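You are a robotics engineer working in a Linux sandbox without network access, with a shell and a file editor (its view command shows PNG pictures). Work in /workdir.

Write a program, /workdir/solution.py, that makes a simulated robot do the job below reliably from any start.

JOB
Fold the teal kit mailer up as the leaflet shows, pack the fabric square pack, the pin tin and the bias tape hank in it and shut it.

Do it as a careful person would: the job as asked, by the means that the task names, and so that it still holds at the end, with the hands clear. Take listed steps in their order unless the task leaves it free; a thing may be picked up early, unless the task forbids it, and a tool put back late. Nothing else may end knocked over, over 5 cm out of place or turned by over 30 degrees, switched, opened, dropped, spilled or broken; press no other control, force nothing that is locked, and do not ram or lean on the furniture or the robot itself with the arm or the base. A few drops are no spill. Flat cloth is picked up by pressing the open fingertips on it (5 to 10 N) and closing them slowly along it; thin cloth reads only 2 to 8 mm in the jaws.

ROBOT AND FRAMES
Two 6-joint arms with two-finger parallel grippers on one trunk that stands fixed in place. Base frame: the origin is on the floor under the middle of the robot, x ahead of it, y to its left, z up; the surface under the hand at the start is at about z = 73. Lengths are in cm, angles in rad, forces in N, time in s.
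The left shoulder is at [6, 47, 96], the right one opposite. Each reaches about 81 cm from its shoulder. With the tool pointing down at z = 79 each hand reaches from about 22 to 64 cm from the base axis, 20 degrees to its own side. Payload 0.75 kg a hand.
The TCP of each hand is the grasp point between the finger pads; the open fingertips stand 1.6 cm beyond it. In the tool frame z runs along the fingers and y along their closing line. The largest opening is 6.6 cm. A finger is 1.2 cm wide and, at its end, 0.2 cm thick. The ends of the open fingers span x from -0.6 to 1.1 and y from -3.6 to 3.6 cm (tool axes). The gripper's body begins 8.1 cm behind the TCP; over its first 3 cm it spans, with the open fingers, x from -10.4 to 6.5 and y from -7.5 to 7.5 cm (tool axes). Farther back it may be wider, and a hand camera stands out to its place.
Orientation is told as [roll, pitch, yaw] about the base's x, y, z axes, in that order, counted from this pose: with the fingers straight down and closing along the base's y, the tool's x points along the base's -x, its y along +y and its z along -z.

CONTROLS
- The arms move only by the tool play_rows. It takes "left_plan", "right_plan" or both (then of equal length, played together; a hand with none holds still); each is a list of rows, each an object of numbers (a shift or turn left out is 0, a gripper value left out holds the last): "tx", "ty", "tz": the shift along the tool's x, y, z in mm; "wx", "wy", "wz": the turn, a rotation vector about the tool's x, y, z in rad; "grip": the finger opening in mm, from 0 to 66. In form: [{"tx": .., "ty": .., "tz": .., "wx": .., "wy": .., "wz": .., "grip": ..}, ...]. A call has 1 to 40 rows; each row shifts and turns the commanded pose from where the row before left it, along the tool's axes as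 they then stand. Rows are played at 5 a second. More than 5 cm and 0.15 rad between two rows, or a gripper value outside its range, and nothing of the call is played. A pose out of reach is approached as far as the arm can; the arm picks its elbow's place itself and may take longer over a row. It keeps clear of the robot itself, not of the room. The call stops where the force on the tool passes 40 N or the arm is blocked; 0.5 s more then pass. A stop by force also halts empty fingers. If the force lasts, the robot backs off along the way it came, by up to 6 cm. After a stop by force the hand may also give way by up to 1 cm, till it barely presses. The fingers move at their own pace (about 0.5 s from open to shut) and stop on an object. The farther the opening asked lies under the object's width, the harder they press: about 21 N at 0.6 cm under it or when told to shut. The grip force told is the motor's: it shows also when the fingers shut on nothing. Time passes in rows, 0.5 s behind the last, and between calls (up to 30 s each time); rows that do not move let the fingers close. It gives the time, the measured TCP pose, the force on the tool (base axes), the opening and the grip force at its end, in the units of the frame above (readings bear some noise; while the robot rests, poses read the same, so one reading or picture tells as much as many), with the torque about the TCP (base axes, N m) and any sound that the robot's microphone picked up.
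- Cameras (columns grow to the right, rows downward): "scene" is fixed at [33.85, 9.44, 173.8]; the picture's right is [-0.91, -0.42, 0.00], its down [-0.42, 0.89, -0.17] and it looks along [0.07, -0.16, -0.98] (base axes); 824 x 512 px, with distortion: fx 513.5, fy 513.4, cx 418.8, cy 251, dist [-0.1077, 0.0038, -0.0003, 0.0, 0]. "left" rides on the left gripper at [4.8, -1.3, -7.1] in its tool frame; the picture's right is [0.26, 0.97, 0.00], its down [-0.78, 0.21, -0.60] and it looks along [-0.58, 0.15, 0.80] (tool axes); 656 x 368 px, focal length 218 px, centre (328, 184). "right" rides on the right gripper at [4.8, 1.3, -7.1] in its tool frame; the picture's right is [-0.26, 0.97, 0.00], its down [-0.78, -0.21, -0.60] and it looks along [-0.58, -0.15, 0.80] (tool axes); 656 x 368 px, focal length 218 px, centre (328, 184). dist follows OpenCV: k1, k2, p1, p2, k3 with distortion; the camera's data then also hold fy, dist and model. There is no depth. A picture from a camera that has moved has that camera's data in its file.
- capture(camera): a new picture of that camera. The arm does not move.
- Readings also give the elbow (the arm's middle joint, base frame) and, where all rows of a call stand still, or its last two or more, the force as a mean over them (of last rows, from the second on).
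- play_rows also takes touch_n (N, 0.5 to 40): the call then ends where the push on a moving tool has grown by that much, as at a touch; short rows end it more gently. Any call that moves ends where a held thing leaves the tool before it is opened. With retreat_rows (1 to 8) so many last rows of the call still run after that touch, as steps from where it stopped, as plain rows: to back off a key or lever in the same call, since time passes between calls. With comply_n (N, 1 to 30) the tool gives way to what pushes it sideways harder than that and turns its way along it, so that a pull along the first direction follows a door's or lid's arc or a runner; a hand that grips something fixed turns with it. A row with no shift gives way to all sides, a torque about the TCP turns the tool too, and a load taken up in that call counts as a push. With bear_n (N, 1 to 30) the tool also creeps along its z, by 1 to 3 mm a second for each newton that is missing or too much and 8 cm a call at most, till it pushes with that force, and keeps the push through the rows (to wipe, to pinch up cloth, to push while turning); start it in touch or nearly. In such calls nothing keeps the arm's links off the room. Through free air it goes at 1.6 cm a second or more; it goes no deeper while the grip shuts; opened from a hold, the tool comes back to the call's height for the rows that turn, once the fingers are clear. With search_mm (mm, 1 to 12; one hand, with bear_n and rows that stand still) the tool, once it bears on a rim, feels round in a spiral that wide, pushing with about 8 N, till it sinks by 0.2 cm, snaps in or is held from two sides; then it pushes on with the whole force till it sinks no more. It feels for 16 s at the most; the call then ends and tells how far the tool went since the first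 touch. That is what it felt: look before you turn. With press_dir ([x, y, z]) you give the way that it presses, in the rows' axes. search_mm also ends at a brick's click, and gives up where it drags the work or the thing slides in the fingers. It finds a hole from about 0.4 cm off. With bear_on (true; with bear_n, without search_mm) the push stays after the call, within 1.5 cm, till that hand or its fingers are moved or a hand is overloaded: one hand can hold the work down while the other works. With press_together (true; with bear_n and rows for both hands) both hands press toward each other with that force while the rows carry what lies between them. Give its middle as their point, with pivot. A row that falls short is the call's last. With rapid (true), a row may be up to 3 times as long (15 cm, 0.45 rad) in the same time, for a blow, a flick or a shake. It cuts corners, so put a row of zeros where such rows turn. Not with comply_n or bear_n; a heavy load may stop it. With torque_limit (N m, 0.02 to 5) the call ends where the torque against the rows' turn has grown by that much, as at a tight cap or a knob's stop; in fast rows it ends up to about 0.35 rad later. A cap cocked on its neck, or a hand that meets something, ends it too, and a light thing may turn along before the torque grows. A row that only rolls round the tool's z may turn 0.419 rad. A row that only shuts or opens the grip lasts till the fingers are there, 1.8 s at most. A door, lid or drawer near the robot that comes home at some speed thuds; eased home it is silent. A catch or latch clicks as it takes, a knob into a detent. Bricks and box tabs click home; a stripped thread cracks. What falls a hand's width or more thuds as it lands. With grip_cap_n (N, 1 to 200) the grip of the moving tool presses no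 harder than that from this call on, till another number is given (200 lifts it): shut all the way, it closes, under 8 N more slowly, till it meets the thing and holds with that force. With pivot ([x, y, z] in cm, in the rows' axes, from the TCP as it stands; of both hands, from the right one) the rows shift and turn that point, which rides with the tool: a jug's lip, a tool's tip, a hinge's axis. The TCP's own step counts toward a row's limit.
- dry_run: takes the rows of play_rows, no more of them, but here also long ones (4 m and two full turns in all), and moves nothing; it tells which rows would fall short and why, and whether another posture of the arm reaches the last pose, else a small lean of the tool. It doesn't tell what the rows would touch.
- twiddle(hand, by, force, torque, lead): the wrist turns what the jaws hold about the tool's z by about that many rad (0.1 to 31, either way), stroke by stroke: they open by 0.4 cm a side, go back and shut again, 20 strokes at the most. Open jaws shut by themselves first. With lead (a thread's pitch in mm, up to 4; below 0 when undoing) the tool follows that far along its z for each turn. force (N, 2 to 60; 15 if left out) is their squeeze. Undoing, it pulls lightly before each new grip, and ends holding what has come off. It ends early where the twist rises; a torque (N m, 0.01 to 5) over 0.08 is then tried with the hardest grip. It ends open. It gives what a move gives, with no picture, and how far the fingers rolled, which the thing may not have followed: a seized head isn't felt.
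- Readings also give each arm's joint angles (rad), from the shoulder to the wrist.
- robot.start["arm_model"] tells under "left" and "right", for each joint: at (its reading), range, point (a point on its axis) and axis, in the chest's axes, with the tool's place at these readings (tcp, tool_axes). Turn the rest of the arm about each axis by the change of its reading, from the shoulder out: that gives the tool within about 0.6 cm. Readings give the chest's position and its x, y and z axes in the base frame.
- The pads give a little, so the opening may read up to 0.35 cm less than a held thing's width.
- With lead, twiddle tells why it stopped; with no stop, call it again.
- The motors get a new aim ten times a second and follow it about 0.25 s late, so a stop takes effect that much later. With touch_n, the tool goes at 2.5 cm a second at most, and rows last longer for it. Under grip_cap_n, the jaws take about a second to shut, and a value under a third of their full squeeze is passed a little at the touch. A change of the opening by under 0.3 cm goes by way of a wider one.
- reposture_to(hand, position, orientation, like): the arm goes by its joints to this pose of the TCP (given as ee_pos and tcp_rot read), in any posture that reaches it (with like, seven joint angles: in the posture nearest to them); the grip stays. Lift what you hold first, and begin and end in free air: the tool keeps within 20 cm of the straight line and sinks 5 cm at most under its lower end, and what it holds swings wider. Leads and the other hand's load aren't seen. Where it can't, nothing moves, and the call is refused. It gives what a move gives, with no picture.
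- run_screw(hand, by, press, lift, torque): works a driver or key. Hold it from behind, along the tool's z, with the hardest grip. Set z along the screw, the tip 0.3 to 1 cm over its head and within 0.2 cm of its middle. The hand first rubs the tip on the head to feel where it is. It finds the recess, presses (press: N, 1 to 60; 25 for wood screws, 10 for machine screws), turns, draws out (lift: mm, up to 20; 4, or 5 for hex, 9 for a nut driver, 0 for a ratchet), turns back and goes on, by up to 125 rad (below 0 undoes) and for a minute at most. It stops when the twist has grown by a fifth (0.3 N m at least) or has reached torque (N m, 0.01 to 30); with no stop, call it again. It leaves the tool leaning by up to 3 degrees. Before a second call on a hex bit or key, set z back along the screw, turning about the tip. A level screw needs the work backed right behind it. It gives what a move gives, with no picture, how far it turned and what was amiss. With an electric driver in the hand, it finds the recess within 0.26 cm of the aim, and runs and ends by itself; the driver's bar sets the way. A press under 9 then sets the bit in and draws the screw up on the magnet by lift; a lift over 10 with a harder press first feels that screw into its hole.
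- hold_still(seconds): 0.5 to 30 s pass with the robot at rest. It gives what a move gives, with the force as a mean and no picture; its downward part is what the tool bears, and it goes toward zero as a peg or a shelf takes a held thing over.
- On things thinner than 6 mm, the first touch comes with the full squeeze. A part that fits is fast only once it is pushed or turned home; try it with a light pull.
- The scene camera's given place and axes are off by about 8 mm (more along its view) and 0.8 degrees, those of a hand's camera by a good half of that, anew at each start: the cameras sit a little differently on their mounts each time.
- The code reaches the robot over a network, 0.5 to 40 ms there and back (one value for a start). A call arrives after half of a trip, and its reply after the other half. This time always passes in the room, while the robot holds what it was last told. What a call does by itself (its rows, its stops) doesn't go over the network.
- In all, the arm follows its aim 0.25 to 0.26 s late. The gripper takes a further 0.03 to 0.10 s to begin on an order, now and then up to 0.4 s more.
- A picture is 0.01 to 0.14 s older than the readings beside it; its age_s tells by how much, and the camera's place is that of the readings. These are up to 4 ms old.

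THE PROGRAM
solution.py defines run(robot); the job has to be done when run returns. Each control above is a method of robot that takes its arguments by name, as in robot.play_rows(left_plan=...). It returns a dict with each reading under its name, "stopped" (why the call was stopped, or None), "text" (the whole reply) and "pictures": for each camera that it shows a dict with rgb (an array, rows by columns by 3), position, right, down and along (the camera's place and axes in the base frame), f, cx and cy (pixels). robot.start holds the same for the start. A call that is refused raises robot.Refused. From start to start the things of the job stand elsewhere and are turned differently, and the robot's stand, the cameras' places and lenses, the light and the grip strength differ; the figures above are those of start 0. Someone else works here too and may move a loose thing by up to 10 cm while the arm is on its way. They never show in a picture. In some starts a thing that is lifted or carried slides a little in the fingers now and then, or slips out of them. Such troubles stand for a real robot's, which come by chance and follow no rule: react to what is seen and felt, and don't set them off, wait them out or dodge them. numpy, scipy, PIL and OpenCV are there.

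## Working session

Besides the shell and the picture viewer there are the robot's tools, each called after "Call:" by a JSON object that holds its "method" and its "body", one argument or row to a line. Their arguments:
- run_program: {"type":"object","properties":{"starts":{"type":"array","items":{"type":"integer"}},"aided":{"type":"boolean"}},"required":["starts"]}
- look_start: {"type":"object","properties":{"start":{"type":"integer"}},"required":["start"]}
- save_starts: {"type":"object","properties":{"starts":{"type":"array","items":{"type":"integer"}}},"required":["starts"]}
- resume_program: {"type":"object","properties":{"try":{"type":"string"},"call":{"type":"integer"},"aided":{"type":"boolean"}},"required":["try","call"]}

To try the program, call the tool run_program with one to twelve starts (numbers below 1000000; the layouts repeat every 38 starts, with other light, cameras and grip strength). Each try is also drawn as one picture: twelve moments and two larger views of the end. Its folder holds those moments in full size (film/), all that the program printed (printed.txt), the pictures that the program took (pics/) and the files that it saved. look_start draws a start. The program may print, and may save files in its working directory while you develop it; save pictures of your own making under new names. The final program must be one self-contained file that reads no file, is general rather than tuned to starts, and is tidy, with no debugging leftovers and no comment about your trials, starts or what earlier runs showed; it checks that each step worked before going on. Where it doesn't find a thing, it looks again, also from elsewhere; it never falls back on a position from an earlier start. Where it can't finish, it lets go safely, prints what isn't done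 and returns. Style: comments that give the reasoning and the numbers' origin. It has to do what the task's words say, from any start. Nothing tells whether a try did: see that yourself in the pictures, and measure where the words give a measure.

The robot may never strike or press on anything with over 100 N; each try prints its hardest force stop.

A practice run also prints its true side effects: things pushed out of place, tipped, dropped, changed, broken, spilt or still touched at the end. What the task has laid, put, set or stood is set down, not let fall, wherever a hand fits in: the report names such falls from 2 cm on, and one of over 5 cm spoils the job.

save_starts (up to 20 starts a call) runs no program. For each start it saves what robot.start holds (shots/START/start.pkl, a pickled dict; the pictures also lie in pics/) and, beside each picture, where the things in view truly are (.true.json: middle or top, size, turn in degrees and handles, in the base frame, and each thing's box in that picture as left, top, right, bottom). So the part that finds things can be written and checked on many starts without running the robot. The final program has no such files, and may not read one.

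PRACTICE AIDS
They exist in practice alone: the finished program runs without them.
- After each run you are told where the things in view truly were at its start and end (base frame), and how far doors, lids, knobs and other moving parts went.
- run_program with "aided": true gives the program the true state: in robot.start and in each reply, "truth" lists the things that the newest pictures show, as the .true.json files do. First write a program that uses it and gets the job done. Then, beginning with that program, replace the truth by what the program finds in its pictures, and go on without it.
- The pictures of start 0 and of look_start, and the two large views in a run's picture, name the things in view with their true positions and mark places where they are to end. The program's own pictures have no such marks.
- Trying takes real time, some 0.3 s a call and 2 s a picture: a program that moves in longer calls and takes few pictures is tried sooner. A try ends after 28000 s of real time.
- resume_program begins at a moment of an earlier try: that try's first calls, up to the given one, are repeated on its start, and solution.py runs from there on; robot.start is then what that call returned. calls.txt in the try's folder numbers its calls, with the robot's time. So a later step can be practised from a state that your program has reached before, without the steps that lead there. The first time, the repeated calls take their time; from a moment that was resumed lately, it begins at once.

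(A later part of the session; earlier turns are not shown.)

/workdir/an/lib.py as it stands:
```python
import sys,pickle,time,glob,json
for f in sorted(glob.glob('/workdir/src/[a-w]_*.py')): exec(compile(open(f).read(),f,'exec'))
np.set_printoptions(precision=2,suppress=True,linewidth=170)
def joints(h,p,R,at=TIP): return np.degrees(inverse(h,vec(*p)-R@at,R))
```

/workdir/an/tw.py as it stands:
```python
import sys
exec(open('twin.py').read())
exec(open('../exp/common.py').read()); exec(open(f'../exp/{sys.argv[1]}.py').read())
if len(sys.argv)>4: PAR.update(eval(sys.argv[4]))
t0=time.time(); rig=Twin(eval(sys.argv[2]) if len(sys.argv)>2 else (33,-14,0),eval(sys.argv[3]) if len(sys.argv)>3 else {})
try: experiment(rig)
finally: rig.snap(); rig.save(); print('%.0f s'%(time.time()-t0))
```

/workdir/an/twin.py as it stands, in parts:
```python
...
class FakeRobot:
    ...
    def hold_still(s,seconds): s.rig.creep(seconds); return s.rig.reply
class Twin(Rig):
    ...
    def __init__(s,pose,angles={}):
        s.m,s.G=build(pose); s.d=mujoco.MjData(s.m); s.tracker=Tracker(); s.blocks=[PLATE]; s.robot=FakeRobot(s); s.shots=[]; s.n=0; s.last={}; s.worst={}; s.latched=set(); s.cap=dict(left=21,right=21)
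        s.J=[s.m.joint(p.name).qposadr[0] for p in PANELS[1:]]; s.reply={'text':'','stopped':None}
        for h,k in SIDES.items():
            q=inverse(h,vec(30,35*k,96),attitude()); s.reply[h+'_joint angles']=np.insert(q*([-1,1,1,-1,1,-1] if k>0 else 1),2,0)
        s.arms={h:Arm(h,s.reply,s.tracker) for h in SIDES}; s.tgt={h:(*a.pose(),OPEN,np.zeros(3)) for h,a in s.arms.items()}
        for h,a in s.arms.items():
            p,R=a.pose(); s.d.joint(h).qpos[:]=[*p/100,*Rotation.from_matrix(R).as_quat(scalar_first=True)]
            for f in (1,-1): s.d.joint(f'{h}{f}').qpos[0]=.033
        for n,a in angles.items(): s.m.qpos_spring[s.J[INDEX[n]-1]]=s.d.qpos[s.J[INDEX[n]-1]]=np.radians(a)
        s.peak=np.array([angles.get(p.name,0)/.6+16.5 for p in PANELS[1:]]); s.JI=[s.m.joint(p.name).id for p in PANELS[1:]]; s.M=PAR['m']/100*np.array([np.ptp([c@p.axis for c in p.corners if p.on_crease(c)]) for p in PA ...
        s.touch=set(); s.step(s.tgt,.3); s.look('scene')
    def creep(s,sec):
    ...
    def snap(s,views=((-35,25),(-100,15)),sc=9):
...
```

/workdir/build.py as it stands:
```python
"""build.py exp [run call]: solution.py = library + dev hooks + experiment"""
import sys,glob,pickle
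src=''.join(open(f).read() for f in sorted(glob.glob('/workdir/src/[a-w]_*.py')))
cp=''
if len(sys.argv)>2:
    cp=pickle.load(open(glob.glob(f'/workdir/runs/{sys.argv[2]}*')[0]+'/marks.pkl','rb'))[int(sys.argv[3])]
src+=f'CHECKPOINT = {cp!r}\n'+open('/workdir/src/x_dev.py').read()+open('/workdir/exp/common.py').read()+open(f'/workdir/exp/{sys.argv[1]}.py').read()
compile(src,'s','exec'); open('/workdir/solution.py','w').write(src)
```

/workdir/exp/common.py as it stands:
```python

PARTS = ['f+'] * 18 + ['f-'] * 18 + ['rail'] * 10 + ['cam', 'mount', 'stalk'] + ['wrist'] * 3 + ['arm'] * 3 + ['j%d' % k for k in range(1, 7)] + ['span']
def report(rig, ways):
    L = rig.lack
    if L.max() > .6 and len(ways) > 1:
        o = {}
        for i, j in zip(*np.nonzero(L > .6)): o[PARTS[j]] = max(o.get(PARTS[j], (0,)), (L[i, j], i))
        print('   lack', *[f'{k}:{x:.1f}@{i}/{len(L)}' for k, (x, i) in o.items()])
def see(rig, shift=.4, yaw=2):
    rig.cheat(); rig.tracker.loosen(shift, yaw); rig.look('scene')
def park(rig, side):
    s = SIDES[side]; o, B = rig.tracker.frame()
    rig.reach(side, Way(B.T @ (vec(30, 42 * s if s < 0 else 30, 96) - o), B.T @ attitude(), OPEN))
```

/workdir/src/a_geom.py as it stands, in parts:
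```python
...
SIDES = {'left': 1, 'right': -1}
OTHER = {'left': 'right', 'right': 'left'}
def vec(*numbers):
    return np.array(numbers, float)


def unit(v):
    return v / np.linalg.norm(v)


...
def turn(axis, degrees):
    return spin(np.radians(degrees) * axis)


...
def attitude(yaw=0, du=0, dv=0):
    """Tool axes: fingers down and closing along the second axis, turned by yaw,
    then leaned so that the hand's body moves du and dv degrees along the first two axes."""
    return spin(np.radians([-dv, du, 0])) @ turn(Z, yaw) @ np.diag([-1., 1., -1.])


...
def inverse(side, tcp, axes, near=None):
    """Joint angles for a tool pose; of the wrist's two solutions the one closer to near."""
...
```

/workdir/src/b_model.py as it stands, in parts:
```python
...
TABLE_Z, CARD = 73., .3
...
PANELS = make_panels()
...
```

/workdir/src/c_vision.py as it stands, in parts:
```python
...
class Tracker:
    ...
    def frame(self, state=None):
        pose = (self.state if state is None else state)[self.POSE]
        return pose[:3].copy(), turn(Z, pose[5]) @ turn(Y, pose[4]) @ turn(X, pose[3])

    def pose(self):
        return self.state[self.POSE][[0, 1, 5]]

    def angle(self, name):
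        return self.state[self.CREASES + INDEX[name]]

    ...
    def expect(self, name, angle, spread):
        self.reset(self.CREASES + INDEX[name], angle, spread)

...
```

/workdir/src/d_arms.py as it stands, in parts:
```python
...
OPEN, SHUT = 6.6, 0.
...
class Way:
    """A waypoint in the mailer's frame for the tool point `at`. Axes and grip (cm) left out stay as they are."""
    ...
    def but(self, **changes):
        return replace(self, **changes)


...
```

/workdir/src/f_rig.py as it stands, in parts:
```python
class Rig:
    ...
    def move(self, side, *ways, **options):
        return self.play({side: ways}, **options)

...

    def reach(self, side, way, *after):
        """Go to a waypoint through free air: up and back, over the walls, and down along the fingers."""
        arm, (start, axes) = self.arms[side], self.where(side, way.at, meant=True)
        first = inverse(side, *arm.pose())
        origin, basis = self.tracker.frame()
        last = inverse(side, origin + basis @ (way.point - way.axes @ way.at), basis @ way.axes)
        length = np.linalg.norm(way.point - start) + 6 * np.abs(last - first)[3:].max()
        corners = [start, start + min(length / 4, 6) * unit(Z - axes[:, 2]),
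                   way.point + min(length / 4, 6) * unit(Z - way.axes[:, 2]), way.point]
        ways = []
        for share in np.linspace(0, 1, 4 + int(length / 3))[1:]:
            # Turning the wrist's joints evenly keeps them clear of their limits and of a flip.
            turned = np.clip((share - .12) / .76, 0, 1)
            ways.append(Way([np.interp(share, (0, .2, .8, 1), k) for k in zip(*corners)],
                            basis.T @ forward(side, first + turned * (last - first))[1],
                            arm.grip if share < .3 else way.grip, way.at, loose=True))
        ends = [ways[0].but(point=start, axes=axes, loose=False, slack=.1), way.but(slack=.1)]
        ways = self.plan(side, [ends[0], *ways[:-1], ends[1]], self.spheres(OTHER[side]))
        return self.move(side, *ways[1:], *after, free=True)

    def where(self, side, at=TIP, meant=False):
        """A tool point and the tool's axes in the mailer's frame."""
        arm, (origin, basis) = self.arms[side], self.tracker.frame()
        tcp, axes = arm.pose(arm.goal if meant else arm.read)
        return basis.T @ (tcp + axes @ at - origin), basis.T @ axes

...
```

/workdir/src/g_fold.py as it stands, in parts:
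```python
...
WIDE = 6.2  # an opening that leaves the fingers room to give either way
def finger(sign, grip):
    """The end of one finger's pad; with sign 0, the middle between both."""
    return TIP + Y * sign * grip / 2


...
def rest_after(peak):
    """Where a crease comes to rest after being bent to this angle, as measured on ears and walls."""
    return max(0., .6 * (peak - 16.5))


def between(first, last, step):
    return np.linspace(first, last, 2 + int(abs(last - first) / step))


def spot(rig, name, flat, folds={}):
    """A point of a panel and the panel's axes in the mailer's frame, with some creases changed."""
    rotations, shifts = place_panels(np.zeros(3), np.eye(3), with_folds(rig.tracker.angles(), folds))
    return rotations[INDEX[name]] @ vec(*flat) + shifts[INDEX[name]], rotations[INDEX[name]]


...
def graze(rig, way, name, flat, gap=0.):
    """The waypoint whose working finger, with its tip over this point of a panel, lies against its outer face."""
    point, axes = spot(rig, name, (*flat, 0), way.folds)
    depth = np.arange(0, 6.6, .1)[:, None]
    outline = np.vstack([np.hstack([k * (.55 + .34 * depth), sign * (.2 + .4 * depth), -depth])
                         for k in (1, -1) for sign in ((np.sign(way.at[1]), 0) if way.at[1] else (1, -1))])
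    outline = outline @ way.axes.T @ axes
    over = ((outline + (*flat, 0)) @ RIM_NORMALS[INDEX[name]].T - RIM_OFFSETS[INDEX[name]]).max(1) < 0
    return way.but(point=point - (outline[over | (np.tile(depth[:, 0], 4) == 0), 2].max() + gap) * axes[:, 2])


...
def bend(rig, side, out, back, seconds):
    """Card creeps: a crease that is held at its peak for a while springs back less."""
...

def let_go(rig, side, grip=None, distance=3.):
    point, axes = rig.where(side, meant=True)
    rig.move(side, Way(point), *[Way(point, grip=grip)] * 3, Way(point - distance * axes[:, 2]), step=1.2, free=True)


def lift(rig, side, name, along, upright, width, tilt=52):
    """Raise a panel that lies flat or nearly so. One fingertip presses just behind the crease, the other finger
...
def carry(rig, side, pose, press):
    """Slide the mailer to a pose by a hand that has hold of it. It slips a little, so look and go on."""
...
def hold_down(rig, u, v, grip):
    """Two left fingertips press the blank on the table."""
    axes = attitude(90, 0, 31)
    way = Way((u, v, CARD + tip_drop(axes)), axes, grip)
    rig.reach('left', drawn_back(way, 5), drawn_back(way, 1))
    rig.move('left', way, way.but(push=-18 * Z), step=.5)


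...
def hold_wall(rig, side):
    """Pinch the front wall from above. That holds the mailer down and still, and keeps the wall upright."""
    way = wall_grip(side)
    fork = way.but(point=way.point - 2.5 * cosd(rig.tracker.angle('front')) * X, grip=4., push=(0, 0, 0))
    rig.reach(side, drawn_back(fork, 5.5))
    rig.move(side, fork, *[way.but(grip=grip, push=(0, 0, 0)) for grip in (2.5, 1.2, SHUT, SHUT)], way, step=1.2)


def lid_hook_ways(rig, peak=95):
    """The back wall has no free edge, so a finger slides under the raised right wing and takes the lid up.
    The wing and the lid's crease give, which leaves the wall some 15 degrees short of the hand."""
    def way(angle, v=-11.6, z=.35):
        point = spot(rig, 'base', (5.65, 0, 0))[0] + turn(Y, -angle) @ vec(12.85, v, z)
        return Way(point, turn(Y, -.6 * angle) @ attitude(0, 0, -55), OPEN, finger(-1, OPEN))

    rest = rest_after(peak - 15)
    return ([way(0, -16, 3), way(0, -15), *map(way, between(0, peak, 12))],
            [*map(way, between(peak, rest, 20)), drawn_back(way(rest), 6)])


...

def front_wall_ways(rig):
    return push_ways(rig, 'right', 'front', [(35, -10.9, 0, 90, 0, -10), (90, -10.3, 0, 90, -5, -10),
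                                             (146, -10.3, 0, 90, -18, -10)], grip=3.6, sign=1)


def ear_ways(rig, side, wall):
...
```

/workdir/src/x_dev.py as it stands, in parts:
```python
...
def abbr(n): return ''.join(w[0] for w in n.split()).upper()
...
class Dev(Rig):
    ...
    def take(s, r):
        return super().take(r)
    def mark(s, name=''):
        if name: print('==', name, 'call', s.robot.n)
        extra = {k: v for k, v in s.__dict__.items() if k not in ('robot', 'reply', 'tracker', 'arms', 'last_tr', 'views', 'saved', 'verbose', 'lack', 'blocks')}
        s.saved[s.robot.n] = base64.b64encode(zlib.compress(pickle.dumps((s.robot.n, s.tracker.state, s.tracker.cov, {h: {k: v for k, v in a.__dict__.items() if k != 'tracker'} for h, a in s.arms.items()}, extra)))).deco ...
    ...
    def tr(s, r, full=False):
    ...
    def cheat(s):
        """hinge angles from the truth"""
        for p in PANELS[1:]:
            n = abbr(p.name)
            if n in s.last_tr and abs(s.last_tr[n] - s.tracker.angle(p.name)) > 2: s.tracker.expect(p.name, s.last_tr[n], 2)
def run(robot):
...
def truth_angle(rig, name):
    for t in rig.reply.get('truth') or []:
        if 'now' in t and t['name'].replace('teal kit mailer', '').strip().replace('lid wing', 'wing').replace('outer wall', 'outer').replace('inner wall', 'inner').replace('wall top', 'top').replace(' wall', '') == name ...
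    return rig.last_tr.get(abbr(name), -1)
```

Call:
{"method": "resume_program", "body": {
  "try": "054_start12",
  "call": 28,
  "aided": true
}}

```text
start 12: the program ran to its end; ended at 283 s after 93 calls; force stops 1, the hardest at 40 N; side effects: kit box is still touched; picture: runs/056_start12/film.png
truly, at the start (base frame, cm): teal kit mailer middle [38.2, -12.3, 73.1], turned -102.0 degrees; fabric square pack middle [55.6, 26.0, 74.2], turned 121.0 degrees; teal kit mailer inside top [38.6, -12.4, 73.3], turned -102.0 degrees; pin tin middle [48.5, 22.8, 74.2], turned 112.0 degrees; bias tape hank middle [42.2, 18.7, 74.2], turned 120.0 degrees; teal kit mailer front wall middle [29.6, -10.5, 73.1], turned to 0.0 degrees (shut 90.0, open 0.0); notions tray middle [49.0, 22.6, 73.6], turned 117.0 degrees; teal kit mailer left front ear middle [32.1, 0.7, 73.1], turned to -0.0 degrees (shut 90.0, open 0.0); teal kit mailer left outer wall middle [40.8, -0.1, 73.1], turned to -0.0 degrees (shut 90.0, open 0.0); teal kit mailer right front ear middle [27.3, -21.7, 73.1], turned to -0.0 degrees (shut 90.0, open 0.0); teal kit mailer left inner wall middle [42.3, 6.6, 73.1], turned to 0.0 degrees (shut 90.0, open 0.0); teal kit mailer back wall middle [46.8, -14.2, 73.1], turned to -0.0 degrees (shut 90.0, open 0.0); teal kit mailer right outer wall middle [35.5, -24.6, 73.1], turned to -0.0 degrees (shut 90.0, open 0.0); teal kit mailer left wall top middle [41.6, 3.3, 73.1], turned to 0.0 degrees (shut 90.0, open 0.0); teal kit mailer left back ear middle [49.1, -2.9, 73.1], turned to 0.0 degrees (shut 90.0, open 0.0); teal kit mailer right wall top middle [34.8, -28.0, 73.1], turned to 0.0 degrees (shut 90.0, open 0.0)
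truly, at the end (base frame, cm): teal kit mailer middle [34.9, -19.0, 73.1], turned -95.0 degrees; fabric square pack middle [55.6, 26.0, 74.2], turned 121.0 degrees; teal kit mailer inside top [35.3, -19.1, 73.3], turned -95.0 degrees; pin tin middle [48.5, 22.8, 74.2], turned 112.0 degrees; bias tape hank middle [42.2, 18.7, 74.2], turned 120.0 degrees; teal kit mailer left front ear middle [27.8, -6.9, 74.9], turned to 0.0 degrees (shut 90.0, open 0.0); teal kit mailer left outer wall middle [36.0, -6.6, 73.2], turned to 0.5 degrees (shut 90.0, open 0.0); teal kit mailer front wall middle [26.7, -18.3, 74.9], turned to 34.3 degrees (shut 90.0, open 0.0); teal kit mailer back wall middle [43.7, -19.8, 73.2], turned to 0.0 degrees (shut 90.0, open 0.0); teal kit mailer right outer wall middle [33.8, -31.5, 73.2], turned to 0.0 degrees (shut 90.0, open 0.0); teal kit mailer left wall top middle [36.3, -3.1, 73.2], turned to 3.6 degrees (shut 90.0, open 0.0); teal kit mailer left inner wall middle [36.4, -1.5, 76.1], turned to 60.5 degrees (shut 90.0, open 0.0); teal kit mailer right back ear middle [42.5, -31.2, 73.2], turned to 0.3 degrees (shut 90.0, open 0.0); teal kit mailer right front ear middle [25.8, -29.8, 74.9], turned to 0.0 degrees (shut 90.0, open 0.0); teal kit mailer right wall top middle [33.5, -35.0, 73.2], turned to 5.5 degrees (shut 90.0, open 0.0); teal kit mailer left back ear middle [44.5, -8.3, 73.2], turned to 0.3 degrees (shut 90.0, open 0.0)
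truly, parts that move: teal kit mailer front wall turns from 90 (shut) to 0 (open) degrees: 0 at the start, 0 to 50.9 on the way, 34.3 at the end; teal kit mailer left front ear turns from 90 (shut) to 0 (open) degrees: -0 at the start, -0 to -0 on the way, 0 at the end; teal kit mailer left outer wall turns from 90 (shut) to 0 (open) degrees: -0 at the start, -0.7 to 0.5 on the way, 0.5 at the end; teal kit mailer right front ear turns from 90 (shut) to 0 (open) degrees: -0 at the start, -0 to 0.1 on the way, 0 at the end; teal kit mailer left inner wall turns from 90 (shut) to 0 (open) degrees: 0 at the start, 0 to 107.4 on the way, 60.5 at the end; teal kit mailer back wall turns from 90 (shut) to 0 (open) degrees: -0 at the start, -0.1 to 10.2 on the way, 0 at the end; teal kit mailer right outer wall turns from 90 (shut) to 0 (open) degrees: -0 at the start, -0.6 to 0.5 on the way, 0 at the end; teal kit mailer left wall top turns from 90 (shut) to 0 (open) degrees: 0 at the start, -2.5 to 3.6 on the way, 3.6 at the end
36 look s 250 0.79 [ 36.8 -21.1  -3.5]  / |36.7 -21.2 0.1 y-4 t0| F=21 
44 look s 318 0.99 [ 36.5 -21.   -3.1] F=33 / |36.3 -21.1 0.1 y-3 t0| F=36 
52 look s 278 1.00 [ 33.1 -19.8  -4.4] F=34 / |33.0 -20.0 0.1 y-5 t0| F=35 
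== dragged call 52
53 r 18.3,-7.9,1.2 e 0.1,-0.0,0.0 F -9,-4,3 g6.19 
54 look r 46 1.00 [ 32.9 -19.7  -4.3] F=34 / |33.0 -20.0 0.1 y-5 t0| 
55 r 18.1,-7.9,0.6 e -0.1,-0.1,-0.2 F 3,1,4 g6.19 
56 r 18.1,-7.9,0.5 e -0.2,-0.1,0.2 F -3,-2,25 g6.17 
57 r 18.0,-8.1,0.4 e -0.3,-0.3,0.1 F -5,-4,25 g5.52 |33.1 -20.3 0.1 y-5 t0| 
58 r 18.1,-8.6,0.4 e -0.2,-0.4,0.1 F 3,2,13 g5.07 RW=25 
59 r 18.1,-6.1,5.0 e 0.3,0.2,0.1 F -1,-0,-6 g6.59 RW=18 
60 look s 312 1.00 [ 33.1 -19.9  -4.4] F=34 RW=18 / |33.2 -20.2 0.1 y-5 t0| RW=18 
68 look s 291 0.94 [ 33.2 -19.7  -2. ] F=34 RW=18 / |33.3 -19.9 0.1 y-2 t0| LI=18 F=35 
76 look s 281 0.99 [ 32.8 -19.4  -3.5] F=34 LI=18 RW=18 / |32.8 -19.7 0.1 y-4 t0| LI=33 F=35 
84 look s 249 0.98 [ 32.3 -18.4  -4. ] F=34 LI=33 RW=18 / |32.3 -18.6 0.1 y-4 t0| LI=61 LT=3 F=34 
92 look s 268 0.98 [ 32.5 -18.3  -4.7] F=33 LT=4 LI=61 RW=18 / |32.7 -18.6 0.1 y-5 t0| RI=20 F=34 RW=18 
100 look s 274 0.99 [ 32.5 -18.6  -4.3] F=33 LT=4 LI=61 RI=20 RW=18 / |32.6 -18.9 0.1 y-5 t0| RI=31 F=34 RW=18 
108 look s 271 0.97 [ 32.8 -20.3  -5. ] F=33 LT=4 LI=61 RI=32 RW=18 / |32.9 -20.8 0.1 y-5 t0| RI=58 RT=5 RW=18 F=34 
== lifted call 108
109 l -1.6,6.5,1.5 e 0.4,-0.0,0.1 F -9,13,4 g3.99 
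110 l -1.7,6.2,0.6 e 0.3,0.2,0.0 F -1,5,28 g3.96 
111 r 18.7,-15.8,3.0 e 0.2,0.2,-0.0 F -6,-0,4 g6.59 H -1,3,27 
112 r 17.4,-11.7,5.4 e 0.1,-0.1,-0.1 F 10,-1,-9 g6.59 H 0,4,27 RW=38 L=4 B=10 
113 r 9.4,-11.8,12.1 e -0.1,-0.2,-0.1 F 6,-1,-6 g6.59 H -0,4,26 B=0 
114 r 4.3,-11.7,12.9 e 0.1,-0.1,0.2 F 3,-1,4 g6.59 H -0,4,26 
116 r 14.2,-16.5,11.5 e -0.0,0.1,0.1 F 9,-0,-6 g6.59 H -1,4,27 RW=21 
117 l -1.8,7.4,3.3 e 0.2,-0.1,0.1 F 10,-15,-5 g4.00 |33.0 -21.0 0.1 y-5 t0| 
118 look s 291 1.00 [ 33.  -20.7  -4.9] F=33 LT=4 LI=61 RT=5 RI=58 RW=21 / |33.0 -21.0 0.1 y-5 t0| LT=3 LI=61 F=34 RW=21 RI=58 RT=5 
== hooked call 118
121 r 1.9,-1.0,0.5 e 0.0,-0.0,-0.0 F 4,5,3 g6.39 stopped in row 6 (right hand): the force on the tool passed its limit at 40 N (the readings are from after the stop); the commanded pose is now the me |34.9 -19.0 0.0 y-5 t0| 
UNFINISHED short
```

```bash
cd /workdir; python - <<'E'
s=open('src/g_fold.py').read()
a=s.index('def lid_hook_ways'); b=s.index('def front_wall_ways')
s=s[:a]+'''def swing_lid(rig, peak, seconds):
    """The back wall has no free edge, so the right hand pinches the raised wing and takes wall and lid up as one."""
    def way(back, wing, grip=SHUT, out=3.3, below=0.):
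        point, axes = spot(rig, 'right wing', (18.5, -8.2 - out, CARD / 2 - below), {'back': back, 'lid': 0, 'right wing': wing})
        return Way(point, axes @ attitude(0, 0, -90), grip, finger(-1, grip))

    def carried(back):  # level with the table the hand must lean down to the wing, and past upright up to it
        return way(back, np.interp(back, (0, 70, 135), (35, 15, -5)))

    start, wing = rig.tracker.angle('back'), rig.tracker.angle('right wing')
    if start < 15:
        flat = way(0, 35, OPEN)
        rig.reach('right', flat.but(point=(18.5, -16, 3)))
        rig.move('right', *(flat.but(point=(18.5, v, .35)) for v in (-15, -11.6)),
                 *(way(1, 35, grip, below=.25 * grip) for grip in (5, 3.5, 2, 1)), step=1)
    else:
        rig.reach('right', way(start, wing, 4, 8, 2))
        rig.move('right', way(start, wing, 4, below=2), way(start, wing, 2, below=1), step=1.2)
    rest = rest_after(peak) + 5
    rig.move('right', *[way(start + 1, 35 if start < 15 else wing)] * 3)
    rig.move('right', *map(carried, between(start + 5, peak, 7)), step=1.5)
    rig.take(rig.robot.hold_still(seconds=seconds))
    rig.move('right', *map(carried, between(peak, rest, 10)), step=2)
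    let_go(rig, 'right', 4, 5)


'''+s[b:]
s=s.replace("""def let_go(rig, side, grip=None, distance=3.):
    point, axes = rig.where(side, meant=True)""","""def let_go(rig, side, grip=None, distance=3.):
    point, axes = rig.where(side, meant=True)""")
open('src/g_fold.py','w').write(s)
s=open('src/x_dev.py').read()
s=s.replace('''        """hinge angles from the truth"""
''','''        """hinge angles from the truth"""
        s.tr(s.reply)
''')
open('src/x_dev.py','w').write(s)
E
cat > exp/e22.py <<'E'
def lifts(rig, name, *a, goal=26, **k):
    for n in range(3):
        if rig.tracker.angle(name) > goal: break
        rig.verbose = False; lift(rig, 'right', name, *a, **k); rig.cheat(); rig.verbose = True; see(rig)
def experiment(rig):
    R = 'right'; rig.cheat()
    lifts(rig, 'left inner', 0, attitude(0, -8), 5.97); rig.mark('lifted')
    hold_down(rig, -2, 6, 4.); swing_lid(rig, 78, 5); see(rig); rig.mark('hooked')
    rig.verbose = False; park(rig, R); carry(rig, 'left', vec(36.5, -16, 0), 14); let_go(rig, 'left'); rig.verbose = True; see(rig); rig.mark('dragged')
    hold_down(rig, 0, 15.7, WIDE); swing_lid(rig, 138, 20); see(rig); rig.mark('back'); rig.chunk = 5
    bend(rig, R, *front_wall_ways(rig), 20); let_go(rig, 'left'); park(rig, 'left'); see(rig); rig.mark('front')
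E
cd an; python tw.py e22 "(33,-20,-4)" "{'front':35,'right wing':18,'left inner':33}" "dict(mu_table=.27,mu_pad=.9)"
```

```text
== lifted
1 l -2.0,6.5,1.5 F -0,-0,-0 F=34 LI=33 RW=18 |33.0 -20.0 -0.0 y-4 t0|  
2 l -2.0,6.0,0.5 F -0,0,18  l.f>B 
3 r 18.5,-16.0,3.0 F -0,0,-0  l.f>B 
4 r 18.5,-11.1,2.0 F -0,-1,-0 RW=31  l.f>B r.f>RW 
5 r 18.4,-10.9,2.2 F -0,-0,-0 RW=35  l.f>B r.f>RW 
6 r 7.8,-11.5,12.8 F 2,-1,-1 B=75 L=4 RW=12  l.f>B r.f>RW 
7 r 14.3,-11.3,9.6 F -0,-1,-1 B=41 RW=23  l.f>B r.f>RW 
8 r 13.1,-15.8,11.1 F -0,-0,0 B=29 L=-1 RW=18  l.f>B r.f>RW 
== hooked
== dragged
13 l -0.0,16.2,1.5 F 0,-0,-0 |36.5 -15.7 -0.0 y-1 t0|  
14 l -0.0,15.7,0.5 F -0,0,18  l.f>LT 
15 r 16.8,-16.5,6.6 F 0,0,-0  l.f>LT 
16 r 17.0,-11.6,6.1 F 0,0,-0  l.f>LT 
17 r 16.5,-11.4,7.1 F 0,-0,0  l.f>LT r.f>RW 
18 r -3.6,-11.5,9.1 F 1,-0,2 B=134 L=4 RW=-5  l.f>LT r.f>RW  r:LIMIT j5 -51
19 r 7.6,-11.4,12.8 F -0,-0,-0 B=75 RW=12 |36.3 -15.7 0.1 y-1 t0|  l.f>LT r.f>RW  r:LIMIT j5 -51
20 r 6.6,-16.3,13.1 F -0,-0,0 B=65 L=-1 RW=18  l.f>LT r.f>RW 
== back
   lack f-:0.6@0/17
21 r -11.4,-1.0,4.9 F -0,0,-0  l.f>LT 
22 r -8.3,-0.0,4.4 F -2,-0,-1 F=64  l.f>LT r.f>F  r:PLATE 1.1
23 r -3.5,-0.1,4.5 F -2,-1,4 F=116 |36.5 -15.8 -0.0 y-0 t0|  l.f>LT r.f>F 
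24 r -2.0,-0.0,3.5 F -1,-0,5 F=138  l.f>LT r.f>F 
25 r -8.3,-0.9,9.4 F -0,-0,0 F=72  l.f>LT r.f>F 
26 l 0.0,17.2,3.1 F -0,0,0  l.f>LT 
27 l -7.2,45.6,23.0 F -0,-0,-0  
== front
41 s
```

```bash
cd /workdir; python - <<'E'
s=open('src/g_fold.py').read()
s=s.replace("return Way(point, axes @ attitude(0, 0, -90), grip, finger(-1, grip))","return Way(point, axes @ turn(Z, 10 if start < 15 else 30) @ attitude(180, 0, -90), grip, finger(1, grip))")
s=s.replace("(18.5, -8.2 - out, CARD / 2 - below)","(18.5 + (out - 3.3) / 2, -8.2 - out, CARD / 2 - below)")
open('src/g_fold.py','w').write(s)
E
cd an; python tw.py e22 "(33,-20,-4)" "{'front':35,'right wing':18,'left inner':33}" "dict(mu_table=.27,mu_pad=.9)" | sed -n '4,20p'; cd ..; python build.py e22 056_start12 60
```

```text
3 r 18.5,-16.0,3.0 F -0,0,-0  l.f>B 
4 r 18.5,-11.1,2.0 F -0,-1,-0 RW=31  l.f>B r.f>RW 
5 r 18.4,-10.9,2.2 F -0,0,-0 RW=35  l.f>B r.f>RW 
6 r 7.8,-11.5,12.8 F 2,-0,-1 B=75 L=4 RW=12  l.f>B r.f>RW 
7 r 14.3,-11.3,9.6 F -0,-1,-1 B=41 RW=23  l.f>B r.f>RW 
8 r 13.7,-15.7,11.7 F -0,-0,0 B=28 L=-1 RW=18  l.f>B r.f>RW 
== hooked
== dragged
13 l -0.0,16.2,1.5 F 0,-0,-0 |36.5 -15.7 -0.0 y-0 t0|  
14 l -0.0,15.7,0.5 F -0,0,18  l.f>LT 
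15 r 18.9,-16.4,7.6 F -0,0,-0  l.f>LT 
16 r 17.0,-11.6,6.1 F -0,0,-0  l.f>LT 
17 r 16.5,-11.3,7.1 F 0,0,0  l.f>LT r.f>RW 
18 r -3.7,-11.4,9.2 F 0,1,2 B=134 L=5 RW=-5 |36.2 -15.7 0.0 y-1 t0|  l.f>LT r.f>RW 
19 r 7.6,-11.3,12.8 F -1,1,-1 B=74 RW=11  l.f>LT r.f>RW 
20 r 7.2,-15.6,15.5 F -0,-0,0 B=65 L=-1 RW=18  l.f>LT r.f>RW 
== back
```

Call:
{"method": "resume_program", "body": {
  "try": "056_start12",
  "call": 60,
  "aided": true
}}

```text
start 12: the program ran to its end; ended at 171 s after 17 calls; force stops 0; side effects: none; picture: runs/057_start12/film.png
truly, at the start (base frame, cm): teal kit mailer middle [38.2, -12.3, 73.1], turned -102.0 degrees; fabric square pack middle [55.6, 26.0, 74.2], turned 121.0 degrees; teal kit mailer inside top [38.6, -12.4, 73.3], turned -102.0 degrees; pin tin middle [48.5, 22.8, 74.2], turned 112.0 degrees; bias tape hank middle [42.2, 18.7, 74.2], turned 120.0 degrees; teal kit mailer front wall middle [29.6, -10.5, 73.1], turned to 0.0 degrees (shut 90.0, open 0.0); notions tray middle [49.0, 22.6, 73.6], turned 117.0 degrees; teal kit mailer left front ear middle [32.1, 0.7, 73.1], turned to -0.0 degrees (shut 90.0, open 0.0); teal kit mailer left outer wall middle [40.8, -0.1, 73.1], turned to -0.0 degrees (shut 90.0, open 0.0); teal kit mailer right front ear middle [27.3, -21.7, 73.1], turned to -0.0 degrees (shut 90.0, open 0.0); teal kit mailer left inner wall middle [42.3, 6.6, 73.1], turned to 0.0 degrees (shut 90.0, open 0.0); teal kit mailer back wall middle [46.8, -14.2, 73.1], turned to -0.0 degrees (shut 90.0, open 0.0); teal kit mailer right outer wall middle [35.5, -24.6, 73.1], turned to -0.0 degrees (shut 90.0, open 0.0); teal kit mailer left wall top middle [41.6, 3.3, 73.1], turned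 to 0.0 degrees (shut 90.0, open 0.0); teal kit mailer left back ear middle [49.1, -2.9, 73.1], turned to 0.0 degrees (shut 90.0, open 0.0); teal kit mailer right wall top middle [34.8, -28.0, 73.1], turned to 0.0 degrees (shut 90.0, open 0.0)
truly, at the end (base frame, cm): teal kit mailer middle [33.0, -19.9, 73.2], turned -92.0 degrees; fabric square pack middle [55.6, 26.0, 74.2], turned 121.0 degrees; teal kit mailer inside top [33.4, -19.9, 73.3], turned -92.0 degrees; pin tin middle [48.5, 22.8, 74.2], turned 112.0 degrees; bias tape hank middle [42.2, 18.7, 74.2], turned 120.0 degrees; teal kit mailer left inner wall middle [33.8, -0.9, 74.8], turned to 31.5 degrees (shut 90.0, open 0.0); teal kit mailer left wall top middle [33.7, -3.9, 73.2], turned to -0.1 degrees (shut 90.0, open 0.0); teal kit mailer left outer wall middle [33.5, -7.4, 73.2], turned to 0.0 degrees (shut 90.0, open 0.0); teal kit mailer left front ear middle [25.4, -8.1, 74.9], turned to 0.0 degrees (shut 90.0, open 0.0); teal kit mailer left back ear middle [42.1, -8.7, 73.2], turned to 0.3 degrees (shut 90.0, open 0.0); teal kit mailer front wall middle [24.8, -19.6, 74.9], turned to 34.6 degrees (shut 90.0, open 0.0); teal kit mailer left lid wing middle [50.9, -10.0, 73.2], turned to 0.2 degrees (shut 90.0, open 0.0); teal kit mailer back wall middle [41.9, -20.2, 73.2], turned to 0.0 degrees (shut 90.0, open 0.0); teal kit mailer lid middle [50.5, -20.6, 73.2], turned to -0.0 degrees (shut 90.0, open 0.0); teal kit mailer right front ear middle [24.5, -31.1, 74.9], turned to 0.1 degrees (shut 90.0, open 0.0); notions tray middle [49.0, 22.6, 73.6], turned 117.0 degrees
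truly, parts that move: teal kit mailer front wall turns from 90 (shut) to 0 (open) degrees: 0 at the start, 0 to 50.9 on the way, 34.6 at the end; teal kit mailer left front ear turns from 90 (shut) to 0 (open) degrees: -0 at the start, -0 to -0 on the way, 0 at the end; teal kit mailer left outer wall turns from 90 (shut) to 0 (open) degrees: -0 at the start, -0.1 to 0.3 on the way, 0 at the end; teal kit mailer right front ear turns from 90 (shut) to 0 (open) degrees: -0 at the start, -0 to 0.1 on the way, 0.1 at the end; teal kit mailer left inner wall turns from 90 (shut) to 0 (open) degrees: 0 at the start, 0 to 38.4 on the way, 31.5 at the end; teal kit mailer back wall turns from 90 (shut) to 0 (open) degrees: -0 at the start, -0.1 to -0 on the way, 0 at the end; teal kit mailer right outer wall turns from 90 (shut) to 0 (open) degrees: -0 at the start, -0 to 0.3 on the way, 0 at the end; teal kit mailer left wall top turns from 90 (shut) to 0 (open) degrees: 0 at the start, -2.5 to 0 on the way, -0.1 at the end
68 look s 312 1.00 [ 33.  -19.7  -2.2] F=34 LI=18 RW=18 / |33.2 -20.0 0.1 y-2 t0| LI=18 F=35 
76 look s 315 1.00 [ 32.9 -19.6  -2. ] F=34 LI=32 RW=18 / |33.0 -19.9 0.1 y-2 t0| LI=32 F=35 
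== lifted call 76
   lack f+:3.1@17/22 f-:2.4@21/22 cam:4.1@21/22 rail:4.2@21/22 wrist:5.6@21/22 mount:3.8@21/22 stalk:4.5@21/22
77 l -2.2,21.5,18.6 e -0.0,-0.0,0.0 F -3,8,0 g4.01 left hand out of reach, approached as far as the arm can: row 25 (row 25: joint 6 at its end (1 is at the shoulder); short by 1.1 cm and 0.087 rad) 
UNFINISHED short
```

```bash
cd /workdir; python - <<'E'
s=open('src/f_rig.py').read()
s=s.replace('''        arm, (start, axes) = self.arms[side], self.where(side, way.at, meant=True)
        first = inverse(side, *arm.pose())
''','''        if make_room and not self.arms[OTHER[side]].push.any():
            self.park(OTHER[side])
        arm, (start, axes) = self.arms[side], self.where(side, way.at, meant=True)
        first = inverse(side, *arm.pose())
''').replace("def reach(self, side, way, *after):","def reach(self, side, way, *after, make_room=True):")
s=s.replace("    def where(self","""    def park(self, side):
        \"\"\"Out of the other arm's way and of the scene camera's view of the mailer.\"\"\"
        (origin, basis), place = self.tracker.frame(), vec(30, 40 * SIDES[side], 96)
        if np.linalg.norm(self.arms[side].pose()[0] - place) > 4:
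            self.reach(side, Way(basis.T @ (place - origin), basis.T @ attitude(), OPEN), make_room=False)

    def where(self""")
open('src/f_rig.py','w').write(s)
s=open('exp/common.py').read()
s=s[:s.index('def park')]+"def park(rig, side): rig.park(side)\n"
open('exp/common.py','w').write(s)
E
python build.py e22 057_start12 76
```

```text
(no output)
```

Call:
{"method": "resume_program", "body": {
  "try": "057_start12",
  "call": 76,
  "aided": true
}}

```text
start 12: the program ran to its end; ended at 324 s after 42 calls; force stops 0; side effects: none; picture: runs/058_start12/film.png
truly, at the start (base frame, cm): teal kit mailer middle [38.2, -12.3, 73.1], turned -102.0 degrees; fabric square pack middle [55.6, 26.0, 74.2], turned 121.0 degrees; teal kit mailer inside top [38.6, -12.4, 73.3], turned -102.0 degrees; pin tin middle [48.5, 22.8, 74.2], turned 112.0 degrees; bias tape hank middle [42.2, 18.7, 74.2], turned 120.0 degrees; teal kit mailer front wall middle [29.6, -10.5, 73.1], turned to 0.0 degrees (shut 90.0, open 0.0); notions tray middle [49.0, 22.6, 73.6], turned 117.0 degrees; teal kit mailer left front ear middle [32.1, 0.7, 73.1], turned to -0.0 degrees (shut 90.0, open 0.0); teal kit mailer left outer wall middle [40.8, -0.1, 73.1], turned to -0.0 degrees (shut 90.0, open 0.0); teal kit mailer right front ear middle [27.3, -21.7, 73.1], turned to -0.0 degrees (shut 90.0, open 0.0); teal kit mailer left inner wall middle [42.3, 6.6, 73.1], turned to 0.0 degrees (shut 90.0, open 0.0); teal kit mailer back wall middle [46.8, -14.2, 73.1], turned to -0.0 degrees (shut 90.0, open 0.0); teal kit mailer right outer wall middle [35.5, -24.6, 73.1], turned to -0.0 degrees (shut 90.0, open 0.0); teal kit mailer left wall top middle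 [41.6, 3.3, 73.1], turned to 0.0 degrees (shut 90.0, open 0.0); teal kit mailer left back ear middle [49.1, -2.9, 73.1], turned to 0.0 degrees (shut 90.0, open 0.0); teal kit mailer right wall top middle [34.8, -28.0, 73.1], turned to 0.0 degrees (shut 90.0, open 0.0)
truly, at the end (base frame, cm): teal kit mailer middle [36.6, -16.0, 73.2], turned -95.0 degrees; fabric square pack middle [55.6, 26.0, 74.2], turned 121.0 degrees; teal kit mailer inside top [37.0, -16.1, 73.3], turned -95.0 degrees; pin tin middle [48.5, 22.8, 74.2], turned 112.0 degrees; bias tape hank middle [42.2, 18.7, 74.2], turned 120.0 degrees; teal kit mailer front wall middle [28.0, -15.4, 74.1], turned to 18.5 degrees (shut 90.0, open 0.0); teal kit mailer right front ear middle [27.2, -26.8, 74.1], turned to 0.0 degrees (shut 90.0, open 0.0); teal kit mailer lid middle [45.1, -16.7, 84.6], turned to 1.1 degrees (shut 90.0, open 0.0); teal kit mailer back wall middle [43.0, -16.6, 76.2], turned to 75.6 degrees (shut 90.0, open 0.0); teal kit mailer left front ear middle [29.1, -3.9, 74.1], turned to -0.0 degrees (shut 90.0, open 0.0); teal kit mailer right outer wall middle [35.6, -28.5, 73.2], turned to 0.2 degrees (shut 90.0, open 0.0); teal kit mailer right lid wing middle [43.9, -27.1, 84.7], turned to 10.1 degrees (shut 90.0, open 0.0); teal kit mailer left outer wall middle [37.6, -3.6, 73.2], turned to 0.1 degrees (shut 90.0, open 0.0); teal kit mailer right back ear middle [42.1, -28.0, 76.1], turned to -0.4 degrees (shut 90.0, open 0.0); teal kit mailer left lid wing middle [45.9, -6.2, 84.6], turned to 0.2 degrees (shut 90.0, open 0.0); teal kit mailer tuck flap middle [47.0, -16.9, 92.7], turned to 0.2 degrees (shut 90.0, open 0.0)
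truly, parts that move: teal kit mailer front wall turns from 90 (shut) to 0 (open) degrees: 0 at the start, 0 to 34.9 on the way, 18.5 at the end; teal kit mailer left front ear turns from 90 (shut) to 0 (open) degrees: -0 at the start, -0 to -0 on the way, -0 at the end; teal kit mailer left outer wall turns from 90 (shut) to 0 (open) degrees: -0 at the start, -1.5 to 0.2 on the way, 0.1 at the end; teal kit mailer right front ear turns from 90 (shut) to 0 (open) degrees: -0 at the start, -0 to 0.1 on the way, 0 at the end; teal kit mailer left inner wall turns from 90 (shut) to 0 (open) degrees: 0 at the start, 0 to 38.4 on the way, 24.6 at the end; teal kit mailer back wall turns from 90 (shut) to 0 (open) degrees: -0 at the start, -0.1 to 75.7 on the way, 75.6 at the end; teal kit mailer right outer wall turns from 90 (shut) to 0 (open) degrees: -0 at the start, -0 to 0.3 on the way, 0.2 at the end; teal kit mailer left wall top turns from 90 (shut) to 0 (open) degrees: 0 at the start, -2.5 to 0 on the way, -1 at the end
== lifted call 76
77 r -2.3,-20.6,22.9 e -0.1,-0.1,-0.1 F 1,-0,4 g6.59 RW=19 
78 l -1.6,6.4,1.6 e 0.4,-0.1,0.2 F -7,14,4 g3.99 
79 l -1.7,6.1,0.6 e 0.3,0.1,0.1 F 4,-7,22 g4.01 
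81 r 18.6,-15.8,2.9 e 0.1,0.2,-0.1 F 2,-0,3 g6.59 H 3,-5,23 
82 r 18.6,-11.2,2.0 e 0.1,-0.2,-0.1 F -10,0,4 g0.94 H 4,-4,24 RW=28 B=2 
83 r 18.6,-10.9,2.3 e 0.1,0.0,0.1 F -9,1,5 g0.22 H 2,-3,23 RW=34 
84 r 7.9,-11.5,12.8 e 0.2,-0.0,-0.1 F 8,2,-10 g0.22 H 1,-2,23 RW=13 B=74 L=6 
86 r 14.4,-11.3,9.5 e 0.0,-0.1,-0.1 F -9,-1,4 g0.21 H 1,-1,23 RW=23 B=41 L=0 
87 r 13.8,-15.9,11.6 e 0.0,-0.1,-0.1 F 5,-1,-8 g3.99 H -0,-1,24 B=36 
88 look s 297 1.00 [ 32.8 -19.8  -2.7] F=34 B=37 LI=32 RW=22 / |32.9 -20.0 0.0 y-3 t0| RW=22 F=35 LI=31 B=36 
== hooked call 88
99 look s 313 0.99 [ 36.6 -15.8  -4. ] F=33 B=32 LI=32 RW=22 / |36.8 -16.1 0.0 y-4 t0| LI=31 F=34 B=32 
== dragged call 99
100 l 0.0,15.9,1.4 e 0.0,-0.3,-0.1 F -6,7,4 g6.18 
101 l -0.1,15.8,0.5 e -0.1,0.1,-0.1 F 1,-2,23 g6.18 LT=-2 LI=26 
102 r 17.8,-16.3,9.1 e -0.1,0.1,-0.1 F 3,-1,3 g3.99 H 2,-1,23 
103 r 16.3,-11.6,7.3 e -0.0,0.1,0.0 F 3,-0,4 g1.97 H 2,-1,22 
104 r 15.7,-11.2,8.2 e -0.0,0.1,-0.0 F 12,-0,-6 g0.19 H 2,-0,23 
105 r -3.3,-11.5,9.2 e 0.5,-0.0,0.3 F 5,1,3 g0.19 H 2,-1,23 |36.7 -16.0 0.2 y-5 t0| LI=25 RW=-4 
107 r 7.7,-11.4,12.8 e 0.0,-0.0,-0.0 F -9,-0,2 g0.18 H 3,-2,23 RW=12 
108 r 7.3,-15.5,15.6 e 0.0,0.2,0.1 F 9,1,-5 g3.97 H 3,-1,24 RW=10 
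109 look s 137 0.93 [ 36.5 -15.8  -4.5] F=33 B=32 LI=25 RW=10 / |36.6 -16.0 0.1 y-5 t0| LI=25 RW=10 
== back call 109
110 r -11.2,-0.6,4.3 e 0.1,-0.1,-0.1 F 1,1,3 g3.58 H 1,-2,23 B=76 
111 r -8.0,0.3,4.6 e 0.1,0.3,0.2 F -2,-2,-5 g3.58 H 2,-0,24 F=18 
112 r -3.2,-0.1,4.3 e 0.0,-0.1,0.1 F 1,1,4 g3.58 H 1,-1,23 
113 r -1.9,-0.2,2.9 e 0.0,-0.2,-0.0 F 1,1,4 g3.58 H 1,0,24 
115 r -8.4,-1.0,9.4 e -0.1,-0.2,-0.1 F 3,4,-3 g3.58 H 1,0,23 
116 l -0.0,17.2,3.1 e -0.0,0.0,-0.0 F 8,-8,-7 g6.23 
117 l -10.8,55.4,23.3 e 0.0,0.3,0.3 F -1,0,2 g6.61 
118 look s 282 0.98 [ 36.5 -15.8  -4.2] F=16 B=77 LI=24 RW=9 / |36.6 -16.0 0.1 y-5 t0| F=18 B=76 RW=10 
== front call 118
```

```bash
cd /workdir; python - <<'E'
s=open('src/g_fold.py').read()
s=s.replace("""    return way.but(point=point - (outline[over | (np.tile(depth[:, 0], 4) == 0), 2].max() + gap) * axes[:, 2])
""","""    aside = unit(axes[:, 2] - (axes[:, 2] @ way.axes[:, 2]) * way.axes[:, 2])
    return way.but(point=point - outline[over | (np.tile(depth[:, 0], 4) == 0), 2].max() * axes[:, 2] - gap * aside)
""")
s=s.replace("""[(35, -10.9, 0, 90, 0, -10), (90, -10.3, 0, 90, -5, -10),
                                             (146, -10.3, 0, 90, -18, -10)]""","""[(35, -10.9, -2.5, 90, 0, -10), (90, -10.3, -2.5, 90, -5, -10),
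                                             (146, -10.3, -2.5, 90, -18, -10)]""")
s=s.replace("    rig.move('right', *map(carried, between(peak, rest, 10)), step=2)\n","    rig.move('right', *map(carried, between(peak, rest, 10)), step=2)\n    rig.tracker.expect('back', rest, 6)\n")
open('src/g_fold.py','w').write(s)
s=open('src/x_dev.py').read()
s=s.replace("""        s.tr(s.reply)
        for p in PANELS[1:]:
            n = abbr(p.name)
            if n in s.last_tr and abs(s.last_tr[n] - s.tracker.angle(p.name)) > 2: s.tracker.expect(p.name, s.last_tr[n], 2)""",
"""        for p in PANELS[1:]:
            a = truth_angle(s, p.name)
            if a is not None and abs(a - s.tracker.angle(p.name)) > 2: s.tracker.expect(p.name, a, 2)""")
s=s.replace("    return rig.last_tr.get(abbr(name), -1)\n","")
open('src/x_dev.py','w').write(s)
E
cat > exp/e24.py <<'E'
def experiment(rig):
    R, L = 'right', 'left'; rig.cheat(); rig.chunk = 4
    hold_wall(rig, R); see(rig)
    for wall in ('back', 'front'): bend(rig, L, *ear_ways(rig, L, wall), 8); see(rig)
    rig.snap(); let_go(rig, R, 4, 6); hold_wall(rig, L)
    for wall in ('back', 'front'): bend(rig, R, *ear_ways(rig, R, wall), 8); see(rig)
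E
cd an; sed -i "s/s.touch=set(); s.step(s.tgt,.3); s.look('scene')/s.M=s.M*[PAR.get('ear',1) if 'ear' in p.name else 1 for p in PANELS[1:]]; s.touch=set(); s.step(s.tgt,.3); s.look('scene')/" twin.py;  python tw.py e24 "(35,-15,0)" "{'front':78,'back':77,'right wing':10,'left inner':25}" "dict(mu_table=.27,mu_pad=.8,m=.6,ear=2)"
```

```text
1 l -5.0,55.0,23.0 F 0,0,-0 F=77 B=68 LI=24 RW=10 |35.0 -15.0 -0.0 y0 t0|  
2 r -6.2,-5.8,8.4 F -0,0,-0  
3 r -5.7,-3.0,3.6 F -0,-0,8 F=90  r.f>F 
4 l 9.2,15.9,3.0 F -0,-0,-0  r.f>F 
5 l 5.2,13.1,1.4 F 1,1,-1 B=81 LBE=14  l.f>LBE r.f>F 
6 l 3.0,11.2,2.8 F 1,1,-1 F=92 B=68 LBE=62 |34.9 -15.0 0.2 y-0 t2|  l.f>LBE r.f>F 
7 l 2.7,8.1,3.4 F 0,1,-1 B=64 LBE=108 |35.0 -15.1 -0.0 y-0 t0|  l.f>LBE r.f>F 
8 l 3.4,6.6,3.3 F -0,2,0 LBE=129  l.f>LBE r.f>F 
9 l 3.5,14.6,6.4 F 0,0,0 B=68 LBE=67  l.f>LBE r.f>F 
10 l -7.7,15.1,6.9 F 0,-0,-0  r.f>F 
11 l -5.0,13.0,3.6 F -2,-0,0 LFE=17  l.f>LFE r.f>F  l:PLATE 1.4
12 l -2.4,11.2,3.5 F -1,1,0 LFE=63 |35.2 -15.1 -0.0 y-0 t0|  l.f>LFE r.f>F 
13 l -1.8,8.1,3.5 F -1,2,0 F=90 LFE=110  l.f>LFE r.f>F 
14 l -2.5,6.7,3.5 F 0,2,0 LFE=132  l.f>LFE r.f>F 
15 l -2.8,14.5,7.0 F -0,0,0 LFE=69  l.f>LFE r.f>F 
16 r -5.6,-5.9,8.8 F 0,-0,0 F=78  r.f>F 
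17 r -5.0,-24.9,23.0 F -0,0,-0  
18 l -5.7,5.8,8.4 F -0,-0,-0  
19 l -5.7,3.0,3.6 F -0,0,8 F=90 |35.0 -15.1 -0.0 y-0 t0|  l.f>F 
20 r 9.7,-15.6,2.8 F -0,0,-0  l.f>F 
21 r 5.2,-13.1,1.4 F 1,-0,-1 B=84 RBE=12  l.f>F r.f>RBE 
22 r 3.0,-11.2,2.8 F 1,-1,-1 B=70 RBE=61 |34.9 -15.0 0.2 y-0 t2|  l.f>F r.f>RBE 
23 r 2.7,-8.1,3.4 F 0,-1,-0 B=64 RBE=108 |34.9 -15.0 -0.0 y0 t0|  l.f>F r.f>RBE 
24 r 3.4,-6.6,3.2 F -0,-2,-0 RBE=129  l.f>F r.f>RBE 
25 r 3.2,-14.6,6.4 F 0,-0,0 B=69 RBE=67  l.f>F r.f>RBE 
26 r -7.7,-15.3,6.7 F 0,0,-0  l.f>F  r:PLATE 1.9
27 r -5.0,-13.0,3.6 F -2,0,1 RFE=17  l.f>F r.f>RFE  r:PLATE 1.4
28 r -2.4,-11.2,3.5 F -1,-1,0 RFE=63 |35.2 -15.0 -0.0 y0 t0|  l.f>F r.f>RFE 
29 r -1.8,-8.1,3.5 F -1,-2,0 RFE=111  l.f>F r.f>RFE 
30 r -2.5,-6.7,3.5 F 0,-2,0 RFE=133  l.f>F r.f>RFE 
31 r -2.8,-14.5,7.0 F -0,-0,0 RFE=70 |34.9 -15.0 -0.0 y-0 t0|  l.f>F r.f>RFE 
39 s
```

```bash
cd /workdir; cat > exp/e24.py <<'E'
def experiment(rig):
    R, L = 'right', 'left'; rig.tracker.expect('back', 76, 2); rig.chunk = 5
    bend(rig, R, *front_wall_ways(rig), 20); let_go(rig, L); rig.verbose = False; park(rig, L); rig.verbose = True; see(rig); rig.mark('front')
    hold_wall(rig, R); see(rig); rig.mark('held')
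    for wall in ('back', 'front'): bend(rig, L, *ear_ways(rig, L, wall), 8); see(rig); rig.mark(wall)
    let_go(rig, R, 4, 6); hold_wall(rig, L); see(rig); rig.mark('held')
    for wall in ('back', 'front'): bend(rig, R, *ear_ways(rig, R, wall), 8); see(rig); rig.mark(wall)
E
python build.py e24 058_start12 109
```

```text
(no output)
```

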